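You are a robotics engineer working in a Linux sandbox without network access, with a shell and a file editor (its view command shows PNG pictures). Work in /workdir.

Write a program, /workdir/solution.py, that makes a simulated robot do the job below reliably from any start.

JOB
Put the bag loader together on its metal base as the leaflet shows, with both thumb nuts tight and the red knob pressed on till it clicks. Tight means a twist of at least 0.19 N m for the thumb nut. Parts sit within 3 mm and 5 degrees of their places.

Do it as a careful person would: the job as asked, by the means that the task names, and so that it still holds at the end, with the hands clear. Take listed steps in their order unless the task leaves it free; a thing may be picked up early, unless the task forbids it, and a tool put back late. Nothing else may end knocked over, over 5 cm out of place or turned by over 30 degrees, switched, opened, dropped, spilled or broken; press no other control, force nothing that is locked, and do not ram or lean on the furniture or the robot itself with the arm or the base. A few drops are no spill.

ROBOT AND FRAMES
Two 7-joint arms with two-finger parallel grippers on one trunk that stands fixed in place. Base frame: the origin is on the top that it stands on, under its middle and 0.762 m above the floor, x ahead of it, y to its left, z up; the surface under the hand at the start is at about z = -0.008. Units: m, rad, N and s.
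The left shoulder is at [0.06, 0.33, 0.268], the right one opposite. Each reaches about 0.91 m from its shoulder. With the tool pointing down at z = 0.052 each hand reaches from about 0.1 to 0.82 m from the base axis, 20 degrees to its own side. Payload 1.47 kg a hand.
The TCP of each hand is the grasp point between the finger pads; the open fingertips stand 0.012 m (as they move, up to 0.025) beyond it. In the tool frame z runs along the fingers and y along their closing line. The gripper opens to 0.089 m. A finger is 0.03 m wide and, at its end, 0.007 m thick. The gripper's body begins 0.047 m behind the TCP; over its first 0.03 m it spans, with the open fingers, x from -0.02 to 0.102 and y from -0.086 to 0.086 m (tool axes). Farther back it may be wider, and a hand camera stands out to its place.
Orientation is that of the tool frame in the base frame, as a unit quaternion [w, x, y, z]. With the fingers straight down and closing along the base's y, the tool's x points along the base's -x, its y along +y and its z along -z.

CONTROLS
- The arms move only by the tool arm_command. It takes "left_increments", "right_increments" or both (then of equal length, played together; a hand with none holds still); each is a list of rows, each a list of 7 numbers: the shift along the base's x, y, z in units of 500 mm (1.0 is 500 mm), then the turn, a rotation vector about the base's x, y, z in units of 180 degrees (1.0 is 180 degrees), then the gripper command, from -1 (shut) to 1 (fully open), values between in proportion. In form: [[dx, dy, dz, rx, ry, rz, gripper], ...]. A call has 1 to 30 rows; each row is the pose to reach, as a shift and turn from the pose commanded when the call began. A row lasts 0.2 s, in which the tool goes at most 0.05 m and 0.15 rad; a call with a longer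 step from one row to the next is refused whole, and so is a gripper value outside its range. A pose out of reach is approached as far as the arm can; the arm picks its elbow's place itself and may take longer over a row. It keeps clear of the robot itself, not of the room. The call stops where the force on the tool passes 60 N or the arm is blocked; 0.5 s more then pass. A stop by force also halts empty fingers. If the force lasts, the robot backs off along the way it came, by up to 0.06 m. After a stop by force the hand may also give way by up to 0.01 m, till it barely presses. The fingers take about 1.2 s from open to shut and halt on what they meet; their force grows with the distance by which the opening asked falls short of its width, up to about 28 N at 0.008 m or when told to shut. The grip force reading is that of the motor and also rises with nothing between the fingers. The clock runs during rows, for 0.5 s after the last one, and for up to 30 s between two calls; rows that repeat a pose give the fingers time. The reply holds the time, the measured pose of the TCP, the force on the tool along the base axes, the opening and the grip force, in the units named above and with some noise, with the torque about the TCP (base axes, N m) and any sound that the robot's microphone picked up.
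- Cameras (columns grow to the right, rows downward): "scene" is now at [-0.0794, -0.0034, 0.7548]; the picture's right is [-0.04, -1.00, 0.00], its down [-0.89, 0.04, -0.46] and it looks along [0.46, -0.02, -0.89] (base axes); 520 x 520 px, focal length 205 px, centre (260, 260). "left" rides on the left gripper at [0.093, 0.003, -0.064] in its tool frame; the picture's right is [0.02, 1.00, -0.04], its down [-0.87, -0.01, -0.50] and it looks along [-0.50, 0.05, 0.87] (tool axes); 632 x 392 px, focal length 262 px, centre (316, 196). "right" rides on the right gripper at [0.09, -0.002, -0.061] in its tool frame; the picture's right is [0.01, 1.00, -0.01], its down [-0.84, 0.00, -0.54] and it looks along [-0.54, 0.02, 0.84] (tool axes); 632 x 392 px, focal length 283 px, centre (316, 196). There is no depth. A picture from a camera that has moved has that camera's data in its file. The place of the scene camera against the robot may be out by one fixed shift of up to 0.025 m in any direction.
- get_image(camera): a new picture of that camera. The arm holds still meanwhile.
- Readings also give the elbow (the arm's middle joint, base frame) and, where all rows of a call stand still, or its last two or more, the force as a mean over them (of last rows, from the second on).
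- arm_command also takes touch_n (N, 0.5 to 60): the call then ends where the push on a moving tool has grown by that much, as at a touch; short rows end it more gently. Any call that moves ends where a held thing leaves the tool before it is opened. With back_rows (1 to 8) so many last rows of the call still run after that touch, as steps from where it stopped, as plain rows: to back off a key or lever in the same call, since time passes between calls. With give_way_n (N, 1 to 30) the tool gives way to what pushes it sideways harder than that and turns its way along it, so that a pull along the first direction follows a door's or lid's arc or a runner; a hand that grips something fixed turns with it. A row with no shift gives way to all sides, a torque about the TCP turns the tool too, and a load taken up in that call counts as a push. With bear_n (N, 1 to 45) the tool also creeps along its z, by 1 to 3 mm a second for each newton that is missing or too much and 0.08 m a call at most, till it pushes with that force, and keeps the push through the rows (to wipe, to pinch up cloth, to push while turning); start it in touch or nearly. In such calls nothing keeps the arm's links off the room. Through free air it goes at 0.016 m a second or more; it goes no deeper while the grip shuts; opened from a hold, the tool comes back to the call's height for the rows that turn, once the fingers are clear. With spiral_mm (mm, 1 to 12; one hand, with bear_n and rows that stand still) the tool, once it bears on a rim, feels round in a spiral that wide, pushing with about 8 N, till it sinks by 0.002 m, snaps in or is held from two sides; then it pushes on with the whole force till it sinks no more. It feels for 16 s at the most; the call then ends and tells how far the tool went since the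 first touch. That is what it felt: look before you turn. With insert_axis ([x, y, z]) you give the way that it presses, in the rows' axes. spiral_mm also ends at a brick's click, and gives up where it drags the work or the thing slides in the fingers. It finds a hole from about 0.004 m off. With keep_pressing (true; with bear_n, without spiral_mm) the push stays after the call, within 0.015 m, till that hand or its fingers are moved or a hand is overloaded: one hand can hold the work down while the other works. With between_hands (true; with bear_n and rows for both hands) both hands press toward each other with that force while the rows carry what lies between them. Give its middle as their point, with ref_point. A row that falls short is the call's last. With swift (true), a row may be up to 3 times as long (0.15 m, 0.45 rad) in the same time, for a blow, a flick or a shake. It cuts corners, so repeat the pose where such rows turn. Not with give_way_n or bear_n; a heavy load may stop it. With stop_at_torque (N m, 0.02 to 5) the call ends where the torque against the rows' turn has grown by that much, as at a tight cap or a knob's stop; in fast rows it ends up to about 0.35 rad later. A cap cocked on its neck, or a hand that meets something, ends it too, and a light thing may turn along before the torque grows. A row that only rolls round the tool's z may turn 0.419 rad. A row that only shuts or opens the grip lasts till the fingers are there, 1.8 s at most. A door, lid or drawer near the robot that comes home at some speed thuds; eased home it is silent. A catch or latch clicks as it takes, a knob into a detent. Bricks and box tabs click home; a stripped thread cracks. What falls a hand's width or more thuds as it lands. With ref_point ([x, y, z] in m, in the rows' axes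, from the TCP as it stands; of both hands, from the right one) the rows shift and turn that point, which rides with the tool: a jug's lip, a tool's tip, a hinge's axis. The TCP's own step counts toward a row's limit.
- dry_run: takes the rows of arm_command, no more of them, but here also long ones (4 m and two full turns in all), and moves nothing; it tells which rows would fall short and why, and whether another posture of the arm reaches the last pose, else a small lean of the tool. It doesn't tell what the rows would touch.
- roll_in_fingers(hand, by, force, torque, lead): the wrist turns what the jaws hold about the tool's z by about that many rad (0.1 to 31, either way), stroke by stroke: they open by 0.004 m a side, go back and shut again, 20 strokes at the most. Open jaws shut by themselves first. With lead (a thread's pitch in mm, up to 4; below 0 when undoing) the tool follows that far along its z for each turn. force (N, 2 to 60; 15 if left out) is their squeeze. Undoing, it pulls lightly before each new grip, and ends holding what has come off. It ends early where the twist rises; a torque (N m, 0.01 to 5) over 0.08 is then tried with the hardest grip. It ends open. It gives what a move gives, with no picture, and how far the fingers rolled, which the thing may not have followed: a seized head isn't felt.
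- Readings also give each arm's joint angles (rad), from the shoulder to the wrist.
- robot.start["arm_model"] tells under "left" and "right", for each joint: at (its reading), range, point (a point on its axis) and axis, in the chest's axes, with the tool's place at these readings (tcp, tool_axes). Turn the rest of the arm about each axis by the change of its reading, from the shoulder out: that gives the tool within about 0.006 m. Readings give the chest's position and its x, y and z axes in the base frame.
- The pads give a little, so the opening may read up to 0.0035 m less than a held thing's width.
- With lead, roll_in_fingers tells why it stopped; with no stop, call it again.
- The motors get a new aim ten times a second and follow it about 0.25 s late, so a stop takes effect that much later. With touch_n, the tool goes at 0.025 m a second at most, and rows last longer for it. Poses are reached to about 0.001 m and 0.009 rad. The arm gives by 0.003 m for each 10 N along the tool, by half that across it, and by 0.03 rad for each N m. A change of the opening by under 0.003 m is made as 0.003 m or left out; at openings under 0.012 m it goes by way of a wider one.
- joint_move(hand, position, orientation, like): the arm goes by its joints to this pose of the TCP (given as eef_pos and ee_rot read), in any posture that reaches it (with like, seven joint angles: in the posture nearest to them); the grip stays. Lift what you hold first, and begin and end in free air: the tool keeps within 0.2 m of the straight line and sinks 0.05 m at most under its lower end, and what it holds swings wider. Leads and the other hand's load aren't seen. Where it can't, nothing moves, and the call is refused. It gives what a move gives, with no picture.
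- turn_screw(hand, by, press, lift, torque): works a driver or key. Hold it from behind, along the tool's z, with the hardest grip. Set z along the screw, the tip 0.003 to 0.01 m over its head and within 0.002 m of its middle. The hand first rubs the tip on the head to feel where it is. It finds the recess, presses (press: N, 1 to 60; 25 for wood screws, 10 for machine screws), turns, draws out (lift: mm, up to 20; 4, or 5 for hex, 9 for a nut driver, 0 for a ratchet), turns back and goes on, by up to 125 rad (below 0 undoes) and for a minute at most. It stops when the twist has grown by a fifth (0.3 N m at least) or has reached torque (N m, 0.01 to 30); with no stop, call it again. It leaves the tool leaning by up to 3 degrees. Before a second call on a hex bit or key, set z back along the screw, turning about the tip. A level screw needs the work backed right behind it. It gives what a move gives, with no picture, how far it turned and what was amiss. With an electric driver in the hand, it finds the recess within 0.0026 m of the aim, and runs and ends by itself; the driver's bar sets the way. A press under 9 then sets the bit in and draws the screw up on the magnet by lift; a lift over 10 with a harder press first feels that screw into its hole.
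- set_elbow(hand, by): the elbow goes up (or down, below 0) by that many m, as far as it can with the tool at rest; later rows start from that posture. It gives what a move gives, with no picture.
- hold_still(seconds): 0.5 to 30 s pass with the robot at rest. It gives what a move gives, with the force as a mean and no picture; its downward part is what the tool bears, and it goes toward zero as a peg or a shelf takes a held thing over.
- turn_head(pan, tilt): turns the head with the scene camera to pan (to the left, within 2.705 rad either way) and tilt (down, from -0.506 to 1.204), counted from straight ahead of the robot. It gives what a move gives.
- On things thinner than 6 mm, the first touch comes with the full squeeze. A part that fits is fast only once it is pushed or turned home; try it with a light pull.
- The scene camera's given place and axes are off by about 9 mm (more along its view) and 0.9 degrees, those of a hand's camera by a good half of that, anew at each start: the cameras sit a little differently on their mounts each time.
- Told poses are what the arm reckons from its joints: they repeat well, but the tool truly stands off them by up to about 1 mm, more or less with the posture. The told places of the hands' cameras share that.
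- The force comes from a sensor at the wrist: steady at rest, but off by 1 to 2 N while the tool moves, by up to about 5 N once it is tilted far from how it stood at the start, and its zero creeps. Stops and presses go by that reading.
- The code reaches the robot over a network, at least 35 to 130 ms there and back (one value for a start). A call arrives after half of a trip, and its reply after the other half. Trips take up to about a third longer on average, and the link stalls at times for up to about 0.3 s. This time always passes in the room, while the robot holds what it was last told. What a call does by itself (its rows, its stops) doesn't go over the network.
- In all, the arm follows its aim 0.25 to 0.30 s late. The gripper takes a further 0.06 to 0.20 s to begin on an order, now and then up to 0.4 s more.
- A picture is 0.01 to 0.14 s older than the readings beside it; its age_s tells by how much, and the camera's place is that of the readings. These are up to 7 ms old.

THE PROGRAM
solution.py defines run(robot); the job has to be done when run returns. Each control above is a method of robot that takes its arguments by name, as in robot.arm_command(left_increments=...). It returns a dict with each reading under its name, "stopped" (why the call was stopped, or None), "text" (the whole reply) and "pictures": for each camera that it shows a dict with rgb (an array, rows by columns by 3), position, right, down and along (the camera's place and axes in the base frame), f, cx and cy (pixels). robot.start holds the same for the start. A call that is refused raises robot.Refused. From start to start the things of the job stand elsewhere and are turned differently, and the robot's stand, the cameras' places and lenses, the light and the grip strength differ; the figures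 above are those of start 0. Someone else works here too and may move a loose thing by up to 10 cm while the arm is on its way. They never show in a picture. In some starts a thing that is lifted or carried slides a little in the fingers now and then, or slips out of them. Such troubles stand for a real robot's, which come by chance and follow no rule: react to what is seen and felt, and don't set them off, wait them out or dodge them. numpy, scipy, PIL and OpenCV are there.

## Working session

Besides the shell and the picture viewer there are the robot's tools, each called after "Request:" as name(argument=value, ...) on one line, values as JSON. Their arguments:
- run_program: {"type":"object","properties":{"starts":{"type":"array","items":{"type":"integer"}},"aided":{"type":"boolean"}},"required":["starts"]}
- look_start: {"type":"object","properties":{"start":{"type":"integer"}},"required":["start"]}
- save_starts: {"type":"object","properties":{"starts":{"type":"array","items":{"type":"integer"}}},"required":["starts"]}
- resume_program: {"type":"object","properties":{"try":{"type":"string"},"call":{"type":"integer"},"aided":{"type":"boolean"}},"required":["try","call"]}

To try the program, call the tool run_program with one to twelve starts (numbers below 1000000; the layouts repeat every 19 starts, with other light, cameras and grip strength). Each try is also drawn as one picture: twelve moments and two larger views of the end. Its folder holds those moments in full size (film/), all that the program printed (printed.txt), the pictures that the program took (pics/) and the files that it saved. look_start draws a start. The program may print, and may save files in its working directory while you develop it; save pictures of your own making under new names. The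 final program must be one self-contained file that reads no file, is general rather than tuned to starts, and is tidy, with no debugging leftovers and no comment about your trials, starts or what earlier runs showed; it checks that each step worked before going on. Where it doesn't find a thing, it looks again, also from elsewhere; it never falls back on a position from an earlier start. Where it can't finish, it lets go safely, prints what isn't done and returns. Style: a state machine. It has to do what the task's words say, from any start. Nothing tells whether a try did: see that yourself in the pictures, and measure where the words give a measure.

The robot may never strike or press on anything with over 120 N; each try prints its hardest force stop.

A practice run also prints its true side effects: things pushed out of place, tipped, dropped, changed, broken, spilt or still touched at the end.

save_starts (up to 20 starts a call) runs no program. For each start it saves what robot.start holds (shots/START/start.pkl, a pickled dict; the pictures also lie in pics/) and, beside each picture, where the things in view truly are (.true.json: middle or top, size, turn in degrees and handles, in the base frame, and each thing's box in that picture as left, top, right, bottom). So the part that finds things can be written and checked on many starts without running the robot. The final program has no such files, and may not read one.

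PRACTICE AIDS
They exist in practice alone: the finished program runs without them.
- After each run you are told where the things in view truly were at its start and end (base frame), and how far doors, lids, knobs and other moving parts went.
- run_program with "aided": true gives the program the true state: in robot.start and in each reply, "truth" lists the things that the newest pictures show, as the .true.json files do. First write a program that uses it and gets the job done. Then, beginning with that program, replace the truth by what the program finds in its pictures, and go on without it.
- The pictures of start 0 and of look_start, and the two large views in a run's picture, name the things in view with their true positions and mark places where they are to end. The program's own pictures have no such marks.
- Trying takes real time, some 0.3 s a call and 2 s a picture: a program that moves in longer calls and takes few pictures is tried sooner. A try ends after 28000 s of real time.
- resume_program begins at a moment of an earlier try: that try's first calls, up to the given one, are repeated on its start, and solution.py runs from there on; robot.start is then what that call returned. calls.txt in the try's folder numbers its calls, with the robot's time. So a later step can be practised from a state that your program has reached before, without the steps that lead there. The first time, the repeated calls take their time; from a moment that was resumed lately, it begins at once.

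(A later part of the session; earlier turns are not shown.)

```bash
cd /workdir && wc -l src/*.py dev/*.py && cat src/a_geom.py src/b_kit.py
```

```text
  160 src/a_geom.py
  103 src/b_kit.py
  158 src/c_fit.py
  137 src/d_find.py
  125 src/e_hand.py
  224 src/f_job.py
   48 dev/ba.py
   10 dev/build.py
   86 dev/fit0.py
  132 dev/geom_old.py
   28 dev/h.py
   40 dev/lib0.py
   13 dev/mont.py
    8 dev/t1.py
   16 dev/t10.py
   17 dev/t2.py
   17 dev/t3.py
   23 dev/t4.py
   26 dev/t5.py
   31 dev/t6.py
   21 dev/t7.py
   23 dev/t8.py
   11 dev/t9.py
   88 dev/tail.py
   15 dev/tile.py
 1560 total
import collections
import copy
import functools
import itertools

import cv2
import numpy as np
from scipy.spatial import ConvexHull
from scipy.spatial.transform import Rotation

MM = 0.001
DEG = np.pi / 180
UP = np.array([0.0, 0.0, 1.0])


# ---------------------------------------------------------------- frames

def frame(rot=None, pos=(0, 0, 0)):
    """The 4 x 4 pose with this rotation matrix and position."""
    pose = np.eye(4)
    if rot is not None:
        pose[:3, :3] = rot
    pose[:3, 3] = pos
    return pose


def shift(x=0.0, y=0.0, z=0.0):
    return frame(pos=(x, y, z))


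def turn(x=0.0, y=0.0, z=0.0):
    return frame(cv2.Rodrigues(np.array([x, y, z], float))[0])


def nudge(six):
    """The pose made of a shift and a rotation vector."""
    pose = turn(*six[3:6])
    pose[:3, 3] = six[:3]
    return pose


def nudged(pose, six):
    """The pose shifted along, and turned about, the outer frame's axes at its own origin."""
    return frame(turn(*six[3:6])[:3, :3] @ pose[:3, :3], pose[:3, 3] + six[:3])


def apply(pose, points):
    return np.asarray(points) @ pose[:3, :3].T + pose[:3, 3]


def inverse(pose):
    return np.linalg.inv(pose)


def rotvec(pose):
    return Rotation.from_matrix(pose[:3, :3]).as_rotvec()


def yaw_of(pose):
    return np.arctan2(pose[1, 0], pose[0, 0])


def tilt_of(pose):
    return np.arccos(np.clip(pose[2, 2], -1, 1))


def wrap(angle):
    return (angle + np.pi) % (2 * np.pi) - np.pi


def norm(vectors):
    return np.linalg.norm(vectors, axis=-1)


def unit(vectors):
    return vectors / np.maximum(norm(vectors), 1e-12)[..., None]


# ---------------------------------------------------------------- shapes

def box(xs, ys, zs):
    return np.array(list(itertools.product(xs, ys, zs)), float)


def ring(radius, z, x=0.0, y=0.0, sides=24):
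    angles = np.arange(sides) * 2 * np.pi / sides
    return np.c_[x + radius * np.cos(angles), y + radius * np.sin(angles), np.full(sides, z)]


def lathe(profile, x=0.0, y=0.0, sides=24):
    return np.vstack([ring(radius, z, x, y, sides) for radius, z in profile])


def rim(radius, z, x=0.0, sides=12):
    """The edges round a hole in the upper face (z over 0) or the lower one."""
    corners = ring(radius, z, x, sides=sides)
    normal = np.sign(z) * UP
    return [(a, b, normal, normal) for a, b in zip(corners, np.roll(corners, 1, axis=0))]


class Shape:
    """A rigid body made of convex pieces, with sample points along its edges.

    pieces are clouds of corners; lines are further edges (start, end, normals of both faces);
    bevel is the radius to which the edges are rounded.
    """

    def __init__(self, pieces, lines=(), colour=None, bevel=0.0, spacing=2 * MM):
        self.pieces = [np.asarray(piece) for piece in pieces]
        self.colour = colour
        self.bevel = bevel
        self.planes = []
        edges = [(*line, True) for line in lines]
        for corners in self.pieces:
            hull = ConvexHull(corners)
            self.planes.append(np.unique(hull.equations.round(6), axis=0))
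            for i, neighbours in enumerate(hull.neighbors):
                for k, j in enumerate(neighbours):
                    first, second = hull.equations[i, :3], hull.equations[j, :3]
                    if j > i and first @ second < 0.9999:
                        a, b = corners[np.delete(hull.simplices[i], k)]
                        edges.append((a, b, first, second, first @ second < 0.8))
        samples = []
        for a, b, first, second, sharp in edges:
            count = max(1, round(norm(b - a) / spacing))
            samples += [(a + (b - a) * (k + 0.5) / count, unit(b - a), first, second, sharp)
                        for k in range(count)]
        self.points, self.tangents, self.first, self.second, self.sharp = map(np.array, zip(*samples))

    def hides(self, eye, points):
        """Which of the points (own frame) are hidden from the eye by this body."""
        hidden = np.zeros(len(points), bool)
        rays = eye - points
        for planes in self.planes:
            outside = points @ planes[:, :3].T + planes[:, 3] + 0.05 * MM
            rate = rays @ planes[:, :3].T
            cut = -outside / np.where(abs(rate) < 1e-12, 1e-12, rate)
            enter = np.where(rate < 0, cut, 0).max(axis=1).clip(0)
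            leave = np.where(rate >= 0, cut, 1).min(axis=1).clip(None, 1)
            hidden |= enter < leave
        return hidden

    def distance(self, points):
        """A lower bound on each point's distance from the body; below zero inside it."""
        return np.min([(points @ p[:, :3].T + p[:, 3]).max(axis=1) for p in self.planes], axis=0)

    def extent(self, pose):
        """The heights of the body's lowest and highest points in this pose."""
        heights = apply(pose, np.vstack(self.pieces))[:, 2]
        return heights.min(), heights.max()


def clearance(shape, pose, others):
    """About how far the shape in this pose stays from the others, a list of (shape, pose)."""
    gaps = [1.0]
    for other, place in others:
        to_other = inverse(place) @ pose
        gaps += [other.distance(apply(to_other, shape.points)).min(),
                 shape.distance(apply(inverse(to_other), other.points[::3])).min()]
    return min(gaps)


# ---------------------------------------------------------------- the kit and the gripper

# width: between the jaws; bite: how far the pads reach below the middle; grips: places along x to hold it by;
# symmetry: how many turns about z leave it the same; entry: the lift at which it is clear of what locates it;
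# rests: heights over the board at which it may lie. Lengths are mm of the drawing.
Kind = collections.namedtuple("Kind", "name width bite grips symmetry entry rests")
KINDS = {
    "plate": Kind("nose plate", 56, 1.3, (20, 16, 28), 1, 3, (12, 0)),
    "rail": Kind("guide rail", 18, 1, (0, 15, -15, 30, -30), 2, 38, (0, -9)),
    "bar": Kind("bridge bar", 24, 2, (0, 8, -8), 2, 20, (8, 0, -9)),
    "nut": Kind("thumb nut", 27, 3, (0,), 12, 12, (0, -9)),
    "pusher": Kind("pusher block", 30, 3, (0, 7, -7), 2, 14, (0, -9)),
    "knob": Kind("red knob", 26, 2, (0,), 12, 11, (0, -9)),
}

# The leaflet's steps in their order: the part, its middle on the base (mm of the drawing) and its turn.
Step = collections.namedtuple("Step", "kind seat yaw")
STEPS = [
    Step("plate", (-25, 0, 2), 0),
    Step("rail", (0, 39, 9), 0),
    Step("rail", (0, -39, 9), 0),
    Step("bar", (-35, 0, 22), 90 * DEG),
    Step("nut", (-35, 39, 34), 0),
    Step("nut", (-35, -39, 34), 0),
    Step("pusher", (28, 0, 10), 90 * DEG),
    Step("knob", (28, 0, 39), 0),
]


class Kit:
    """The kit's drawing in mm, stretched to the measured scale across and in height.

    A part's origin is the middle of its body, x runs along it and the jaws close along its y.
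    The base's origin is the middle of its top; its studs stand on the side of negative x.
    """

    def __init__(self, across=0.95, height=0.95):
        self.across, self.height = across, height
        self.mm = np.array([across, across, height]) * MM
        arc = np.linspace(90, 270, 21) * DEG
        outline = [*zip(35 * np.cos(arc) - 50, 28 * np.sin(arc)), (85, -28), (85, 28)]
        posts = [lathe([(2.9, 0), (2.9, top - 1.3), (1.8, top)], x, y, 16)
                 for x, top in ((-35, 38), (35, 13.5)) for y in (-39, 39)]
        stem = [lathe([(8, 6), (8, 16)]), lathe([(3.9, 16), (3.9, 25.5), (2.5, 27)], sides=16)]
        head = lathe([(8, -5), (13, 3), (13, 9), (9, 13)], sides=32)
        nut = apply(turn(z=15 * DEG), lathe([(14, -8), (14, 8)], sides=12))
        board = [box((-300, 260), (-120, 180), (-39, -30)), box((-67, 67), (-57, 57), (-30, -22)),
                 *[box((x - 5, x + 5), (102, 168), (-30, -18)) for x in (-70, 30)],
                 *[box((100, 140), (y - 4, y + 4), (-30, -22)) for y in (-55, -5)]]
        self.board = Shape([piece * self.mm for piece in board], spacing=8 * MM)
        self.shapes = {
            "base": self.shape([box((-60, 60), (-50, 50), (-30, 0)), *posts], [], "white", 1.0),
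            "plate": self.shape([[(x, y, z) for x, y in outline for z in (-2, 2)]],
                                [(4.8, 1.2, 15), (4.8, 1.2, 70)], "black"),
            "rail": self.shape([box((-58, 58), (-9, 9), (-9, 9))], [(3.9, 8, -35), (3.9, 8, 35)], "blue"),
            "bar": self.shape([box((-52, 52), (-12, 12), (-4, 4))], [(3.9, 3, -39), (3.9, 3, 39)], "yellow"),
            "nut": self.shape([nut], [(3.3, 8, 0)], "yellow"),
            "pusher": self.shape([box((-28, 28), (-15, 15), (-6, 6)), *stem], [], "white", 1.0),
            "knob": self.shape([head, lathe([(8, -13), (8, -5)])], [], "red"),
        }

    def shape(self, pieces, holes, colour, bevel=0.0):
        lines = [(a * self.mm, b * self.mm, *normals) for radius, z, x in holes for side in (1, -1)
                 for a, b, *normals in rim(radius, side * z, x)]
        return Shape([np.asarray(piece) * self.mm for piece in pieces], lines, colour, bevel * MM)

    def at(self, x, y, z):
        return frame(pos=self.mm * (x, y, z))

    def seat(self, step):
        return self.at(*step.seat) @ turn(z=step.yaw)


FULL_OPENING = 88.9 * MM


def pad_end(opening):
    """How far the pads end beyond the TCP; the fingers swing on links of 55 mm."""
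    return np.sqrt(0.055 ** 2 - (opening / 2 - 9 * MM) ** 2) - 31.1 * MM


@functools.lru_cache(maxsize=None)
def finger_cover(opening_mm):
    """A slightly oversized pair of fingers: what they hide from the hand's camera."""
    inner, tip = opening_mm / 2 - 1, pad_end(opening_mm * MM) / MM + 2
    finger = np.vstack([box((-17.5, 17.5), (inner, inner + 9), (tip - 60, tip)),
                        box((-8, 8), (inner, inner + 19), (tip - 60, tip - 5)),
                        box((-17, 17), (inner, inner + 38), (tip - 70, tip - 42))])
    return Shape([finger * (1, side, 1) * MM for side in (1, -1)], spacing=1.0)


@functools.lru_cache(maxsize=None)
def gripper_shape(opening_mm):
    """Fingers, knuckles, body and camera in the tool frame, with the pads ending at z = 0."""
    inner, back = opening_mm / 2, pad_end(opening_mm * MM) / MM
    finger = np.vstack([box((-16, 16), (inner, inner + 6.5), (-40, 1.4)),
                        box((-6, 6), [inner + 15], [-8]), box((-16, 16), [inner + 34], (-68, -52))])
    body = [box((-20, 20), (-inner - 42, inner + 42), (-back - 100, -back - 50)),
            lathe([(40, -back - 77), (55, -back - 150), (55, -back - 300)], sides=8),
            box((0, 116), (-26, 26), (-back - 115, -back - 46))]
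    return Shape([piece * MM for piece in (finger, finger * (1, -1, 1), *body)], spacing=10 * MM)
```

```bash
cd /workdir && cat src/c_fit.py src/d_find.py
```

```text
# ---------------------------------------------------------------- pictures

class Camera:
    """A hand's camera: its told place on the tool, and the measured error of that place."""

    def __init__(self):
        self.mounts = []
        self.mount = np.eye(4)
        self.error = np.zeros(6)

    def note_mount(self, mount):
        self.mounts.append(mount)
        stack = np.array(self.mounts)
        self.mount = frame(Rotation.from_matrix(stack[:, :3, :3]).mean().as_matrix(),
                           np.median(stack[:, :3, 3], axis=0))


class View:
    """A picture, with where its camera and the tool stood."""

    HUES = {"red": (2, 20), "yellow": (48, 18), "blue": (220, 24)}

    def __init__(self, picture, camera=None, opening=FULL_OPENING):
        self.rgb = cv2.GaussianBlur(np.asarray(picture["rgb"], np.float32), (0, 0), 0.6)
        self.focal = picture["f"]
        self.centre = np.array([picture["cx"], picture["cy"]]) - 0.5
        axes = np.array([picture["right"], picture["down"], picture["along"]]).T
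        self.told = frame(Rotation.from_matrix(axes).as_matrix(), picture["position"])
        self.camera = camera
        self.opening = opening
        self.paints = {}

    @property
    def pose(self):
        return self.told @ nudge(self.camera.error) if self.camera else self.told

    @property
    def tool(self):
        return self.told @ inverse(self.camera.mount)

    def fingers(self):
        """The hand's own fingers as a list of (shape, pose)."""
        return [(finger_cover(round(self.opening / MM)), self.tool)] if self.camera else []

    def pixels(self, points):
        """Pixels of points given in the camera's frame."""
        return points[..., :2] / np.maximum(points[..., 2:], 1e-3) * self.focal + self.centre

    def within(self, pixels, border=3):
        rows, columns = self.rgb.shape[:2]
        return ((pixels > border) & (pixels < (columns - 1 - border, rows - 1 - border))).all(axis=-1)

    def paint(self, colour):
        """For each pixel, from 0 to 1, how surely it has this saturated colour."""
        if colour not in self.paints:
            few = self.rgb[::4, ::4].reshape(-1, 3) + 1
            grey = few[(few.min(axis=1) > 0.7 * few.max(axis=1)) & (few.min(axis=1) > 40)]
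            cast = unit(grey.sum(axis=0) + 1) * 3 ** 0.5
            hue, saturation, value = cv2.split(cv2.cvtColor(self.rgb / np.float32(cast), cv2.COLOR_RGB2HSV))
            middle, width = self.HUES[colour]
            off = abs((hue - middle + 180) % 360 - 180)
            self.paints[colour] = (((width - off) / 5).clip(0, 1) * ((saturation - 0.3) / 0.15).clip(0, 1)
                                   * ((saturation * value - 10) / 15).clip(0, 1))
        return self.paints[colour]


def sample(image, pixels, method=cv2.INTER_LINEAR):
    return cv2.remap(image, pixels.astype(np.float32), None, method, borderMode=cv2.BORDER_REPLICATE)


# ---------------------------------------------------------------- fitting shapes to edges

def visible_edges(view, shape, to_camera, cover=()):
    """The shape's edge points that the view shows: points, pixels, outward normals, outline flags."""
    eye = inverse(to_camera)[:3, 3]
    sight = unit(eye - shape.points)
    first, second = (sight * shape.first).sum(axis=1), (sight * shape.second).sum(axis=1)
    outline = (first > 0) != (second > 0)
    drawn = (shape.first == shape.second).all(axis=1)
    crease = shape.sharp & (np.minimum(first, second) > 0.12) & (drawn | (shape.bevel == 0))
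    chosen = np.flatnonzero(outline | crease)
    chosen = chosen[view.within(view.pixels(apply(to_camera, shape.points[chosen])))]
    chosen = chosen[drawn[chosen] | ~shape.hides(eye, shape.points[chosen])]
    for other, pose in cover:
        to_other = inverse(pose) @ view.pose @ to_camera
        chosen = chosen[~other.hides(apply(to_other, eye), apply(to_other, shape.points[chosen]))]
    corner = (shape.first + shape.second)[chosen]
    outward = unit(np.cross(shape.tangents[chosen], sight[chosen]))
    outward *= np.where((outward * corner).sum(axis=1) < 0, -1, 1)[:, None]
    square = abs((shape.first * shape.second).sum(axis=1))[chosen, None] < 0.01
    points = shape.points[chosen] + shape.bevel * square * (outward - corner)
    pixels, ahead, aside = (view.pixels(apply(to_camera, points + 0.1 * MM * step))
                            for step in (0, shape.tangents[chosen], outward))
    normals = unit(ahead - pixels)[:, ::-1] * (1, -1)
    normals *= np.where((normals * (aside - pixels)).sum(axis=1) < 0, -1, 1)[:, None]
    return points, pixels, normals, outline[chosen]


def nearest_edges(view, colour, pixels, normals, outline, reach):
    """For each edge point, the offset (px) of the best picture edge along its normal, and its weight."""
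    steps = np.arange(-reach - 2, reach + 2.1, 0.5)
    line = pixels[:, None] + normals[:, None] * steps[:, None]
    along = normals[:, None, ::-1] * (1, -1)
    profile = sum(sample(view.rgb, line + k * along, cv2.INTER_CUBIC) for k in (-1.5, -0.5, 0.5, 1.5)) / 4
    slope = norm(profile[:, 4:-2] - profile[:, 2:-4])
    before, peak, after = slope[:, :-2], slope[:, 1:-1], slope[:, 2:]
    faint = 1.5 + profile[:, 4:-4].mean(axis=2) / 30
    steps = steps[4:-4]
    if colour in View.HUES:
        paint = sample(view.paint(colour), line)
        apt = 0.1 + 0.9 * (1.5 * (paint[:, :-8] - paint[:, 8:])).clip(0, 1)
    else:
        brighter = (profile[:, 2:-6] - profile[:, 6:-2]).sum(axis=2) > 0
        apt = np.where(brighter == (colour == "white"), 1.0, 0.5)
    apt = np.where(outline[:, None], apt, 1.0)
    merit = ((peak > before) & (peak >= after)) * apt * peak / (peak + 3 * faint)
    merit *= np.exp(-(steps / reach) ** 2)
    best = np.arange(len(pixels)), merit.argmax(axis=1)
    before, peak, after = before[best], peak[best], after[best]
    offsets = steps[best[1]] + 0.25 * ((after - before) / np.maximum(2 * peak - before - after, 1e-6)).clip(-2, 2)
    weights = (merit[best] > 0) * peak ** 2 / (peak ** 2 + faint[best] ** 2)
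    return offsets, weights * np.minimum(1, 0.3 + 1.4 * apt[best])


def fit_edges(tracks, spread, reaches, start=None):
    """Finds the unknowns with which the shapes' edges meet the pictures' edges.

    A track is (view, shape, place, cover): place(unknowns) takes the shape into the camera's frame,
    and cover lists what may hide it. spread is how far from zero each unknown is expected.
    Gives the unknowns and, for each track, its edge points' support from 0 to 1.
    """
    spread = np.asarray(spread, float)
    unknowns = np.zeros(len(spread)) if start is None else np.array(start, float)
    probes = 1e-6 * np.eye(len(spread))
    involved = [[k for k, probe in enumerate(probes) if (place(unknowns + probe) != place(unknowns)).any()]
                for _, _, place, _ in tracks]
    for reach in reaches:
        blocks = []
        for (view, shape, place, cover), columns in zip(tracks, involved):
            points, pixels, normals, outline = visible_edges(view, shape, place(unknowns), cover)
            block = np.zeros((len(points), len(spread) + 2))
            if len(points):
                block[:, -2:] = np.transpose(nearest_edges(view, shape.colour, pixels, normals, outline, reach))
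            for k in columns:
                moved = view.pixels(apply(place(unknowns + probes[k]), points))
                block[:, k] = ((moved - pixels) * normals).sum(axis=1) * 1e6
            blocks.append(block)
        stack = np.vstack(blocks)
        jacobian, offsets, weights = stack[:, :-2], stack[:, -2], stack[:, -1]
        step = np.zeros(len(spread))
        for slack in max(0.3, 0.2 * reach) * np.array([2.5, 1.5, 1, 1, 1]):
            trust = weights / (slack ** 2 + (jacobian @ step - offsets) ** 2) / 6
            step = np.linalg.solve((jacobian.T * trust) @ jacobian + np.diag(spread ** -2),
                                   jacobian.T @ (trust * offsets) - unknowns / spread ** 2)
        unknowns = unknowns + step
    return unknowns, [b[:, -1] * np.exp(-((b[:, :-2] @ step - b[:, -2]) / 0.8) ** 2) for b in blocks]


def support(parts):
    """The share of the edge points that lie on picture edges; few points count for less."""
    every = np.concatenate(parts)
    return every.sum() / (len(every) + 5)


def fit_pose(views, shape, pose, spread, reaches, cover=()):
    """Refines a pose in the views. spread holds for shifts along and turns about the shape's own axes."""
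    tracks = [(view, shape, lambda six, start=inverse(view.pose) @ pose: start @ nudge(six),
               [*cover, *view.fingers()]) for view in views]
    six, parts = fit_edges(tracks, spread, reaches)
    return pose @ nudge(six), support(parts)


# ---------------------------------------------------------------- finding things

def spot(view, shape, centre, radius, cover=(), cell=2 * MM, count=4):
    """Searches the level plane round centre for the shape's outline and colour.

    Gives the best matches as (score, pose of the outline).
    """
    ticks = np.arange(-radius, radius, cell)
    ground = np.stack(np.broadcast_arrays(ticks[None], ticks[:, None], 0.0), axis=-1) + centre
    pixels = view.pixels(apply(inverse(view.pose), ground))
    coarse = ground[1::3, 1::3]
    hidden = np.zeros(coarse.shape[:2], bool)
    for other, pose in [*cover, *view.fingers()]:
        eye, points = (apply(inverse(pose), p) for p in (view.pose[:3, 3], coarse.reshape(-1, 3)))
        hidden |= other.hides(eye, points).reshape(hidden.shape)
    hidden = cv2.resize(hidden.astype(np.float32), ground.shape[:2]) > 0.1
    shown = view.within(pixels) & ~hidden
    if shown.sum() < 100:
        return []
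    top = sample(view.rgb, pixels)
    dx, dy = (cv2.Sobel(np.log(top + 25), -1, *order) / 8 for order in ((1, 0), (0, 1)))
    strength = (dx ** 2 + dy ** 2).sum(axis=2) + 0.05 ** 2
    dark = np.percentile(top[shown].mean(axis=1), 30)
    if shape.colour == "white":
        paint = (top.min(axis=2) / dark - 1.1).clip(0, 0.6) / 0.6
    elif shape.colour == "black":
        paint = (1.1 - top.max(axis=2) / dark).clip(0, 0.4) / 0.4
    else:
        paint = sample(view.paint(shape.colour), pixels)
    layers = [(dx ** 2 - dy ** 2).sum(axis=2) / strength, 2 * (dx * dy).sum(axis=2) / strength, paint]
    layers = [cv2.GaussianBlur(np.float32(layer * shown), (0, 0), 0.7) for layer in layers]

    corners = shape.pieces[0][:, :2] / cell
    sides = ConvexHull(corners).equations
    size = int(norm(corners).max()) + 6
    patch = np.stack(np.meshgrid(*[np.arange(-size, size + 1)] * 2), axis=-1)
    is_round = np.ptp(sides[:, 2]) < 0.5
    span = np.pi if abs(corners[:, 0].mean()) < 0.5 else 2 * np.pi
    yaws = [0.0] if is_round else np.arange(0, span, 2.5 / size)
    scores = []
    for yaw in yaws:
        normals = sides[:, :2] @ turn(z=yaw)[:2, :2].T
        gaps = patch @ normals.T + sides[:, 2]
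        gap, (nx, ny) = gaps.max(axis=2), np.moveaxis(normals[gaps.argmax(axis=2)], 2, 0)
        edge, inside, around = (1 - abs(gap)).clip(0), gap < 0, (gap > 1) & (gap < 5)
        kernels = [(nx ** 2 - ny ** 2) * edge / edge.sum(), 2 * nx * ny * edge / edge.sum(),
                   inside / inside.sum() - around / around.sum()]
        scores.append(sum(cv2.filter2D(layer, -1, kernel, borderType=cv2.BORDER_CONSTANT)
                          for layer, kernel in zip(layers, kernels)) / 2)
    score, best_yaw = np.max(scores, axis=0), np.argmax(scores, axis=0)
    matches = []
    for _ in range(count):
        peak = np.unravel_index(score.argmax(), score.shape)
        matches.append((score[peak], frame(pos=ground[peak]) @ turn(z=yaws[best_yaw[peak]])))
        score[norm(ground - ground[peak]) < 20 * MM] = 0
    return matches


# ---------------------------------------------------------------- calibrating a hand's camera

def finger_outlines():
    """The straight edges of each fully open finger, as the hand's camera sees them (tool frame)."""
    half = FULL_OPENING / MM / 2
    edges = [((-15, half, -20), (-15, half, 8), (-1, 0, 0), (0, -1, 0)),
             ((-12, half, 11.3), (11, half, 11.3), (0, 0, 1), (0, -1, 0)),
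             ((16, half + 2, 9.9), (16, half + 5.5, 9.9), (0, 0, 1), (1, 0, 0)),
             ((16, half + 6.5, -3), (16, half + 6.5, 8), (0, 1, 0), (1, 0, 0))]
    return [Shape([], [np.array(edge) * (1, side, 1) * [[MM], [MM], [1], [1]] for edge in edges],
                  "black", spacing=0.5 * MM) for side in (1, -1)]


def find_fingers(blend):
    """The shift of the camera that brings the fingers' outlines onto the dark fingers in the picture."""
    to_camera = inverse(blend.camera.mount)
    edges = [visible_edges(blend, shape, to_camera) for shape in finger_outlines()]
    points, normals = (np.vstack([edge[k] for edge in edges])[::4] for k in (0, 2))
    across, along = np.arange(-18, 18.1, 1.5), np.arange(-30, 30.1, 2)
    shifts = box(across, across, along) * MM
    pixels = blend.pixels(apply(to_camera, points) - shifts[:, None])
    level = np.log(blend.rgb.mean(axis=2) + 10)
    contrast = (sample(level, pixels + 3 * normals) - sample(level, pixels - 3 * normals)).clip(-0.5, 0.5)
    return shifts[(contrast * blend.within(pixels)).sum(axis=1).argmax()]


def calibrate(views, kit, near):
    """Measures a camera's error, the base's pose and the kit's scale from views all round the base.

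    Gives the base's pose, the kit, and the lesser of the base's and the fingers' support.
    """
    camera, base = views[0].camera, kit.shapes["base"]
    blend = copy.copy(views[0])
    blend.rgb = np.mean([view.rgb for view in views], axis=0)
    camera.error = np.r_[find_fingers(blend), 0, 0, 0]
    # Unknowns: camera error, base shift and turn, two scales, finger spread, then each view's arm error.
    spread = np.r_[[0.01] * 10, 0.06, 0.1, 0.2 * MM, ([0.4 * MM] * 3 + [0.0012] * 3) * len(views)]
    fingers = [(blend, shape, lambda u, side=side: inverse(camera.mount @ nudge(u[:6])) @ shift(y=side * u[12]), [])
               for shape, side in zip(finger_outlines(), (1, -1))]

    def attempt(guess, start, reaches):
        def pose(u):
            return nudged(guess, np.r_[u[6:9], 0, 0, u[9]])

        def place(u, k):
            eye = views[k].told @ nudge(u[:6]) @ nudge(u[13 + 6 * k:19 + 6 * k])
            return inverse(eye) @ pose(u) @ np.diag([1 + u[10], 1 + u[10], 1 + u[11], 1])

        tracks = [(view, base, functools.partial(place, k=k), view.fingers()) for k, view in enumerate(views)]
        unknowns, parts = fit_edges(tracks + fingers, spread, reaches, start)
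        return support(parts[:-2]), support(parts[-2:]), pose(unknowns), unknowns

    start = np.r_[camera.error, np.zeros(len(spread) - 6)]
    guesses = [spot(views[0], base, near + rise * UP, 0.14, cell=3 * MM, count=1)[0][1] for rise in (-0.01, 0, 0.01)]
    _, _, rough, start = max((attempt(guess, start, (14, 10, 7, 5, 3, 2)) for guess in guesses), key=lambda a: a[0])
    start[6:10] = 0
    results = []
    for half_turn, stretch in itertools.product((0, np.pi), (-0.1, 0, 0.1)):
        start[11] = stretch
        results.append(attempt(rough @ turn(z=half_turn), start, (4, 3, 2, 2, 1.5, 1.5)))
    on_base, on_fingers, pose, unknowns = max(results, key=lambda a: a[0])
    camera.error = unknowns[:6]
    return pose, Kit(kit.across * (1 + unknowns[10]), kit.height * (1 + unknowns[11])), min(on_base, on_fingers)
```

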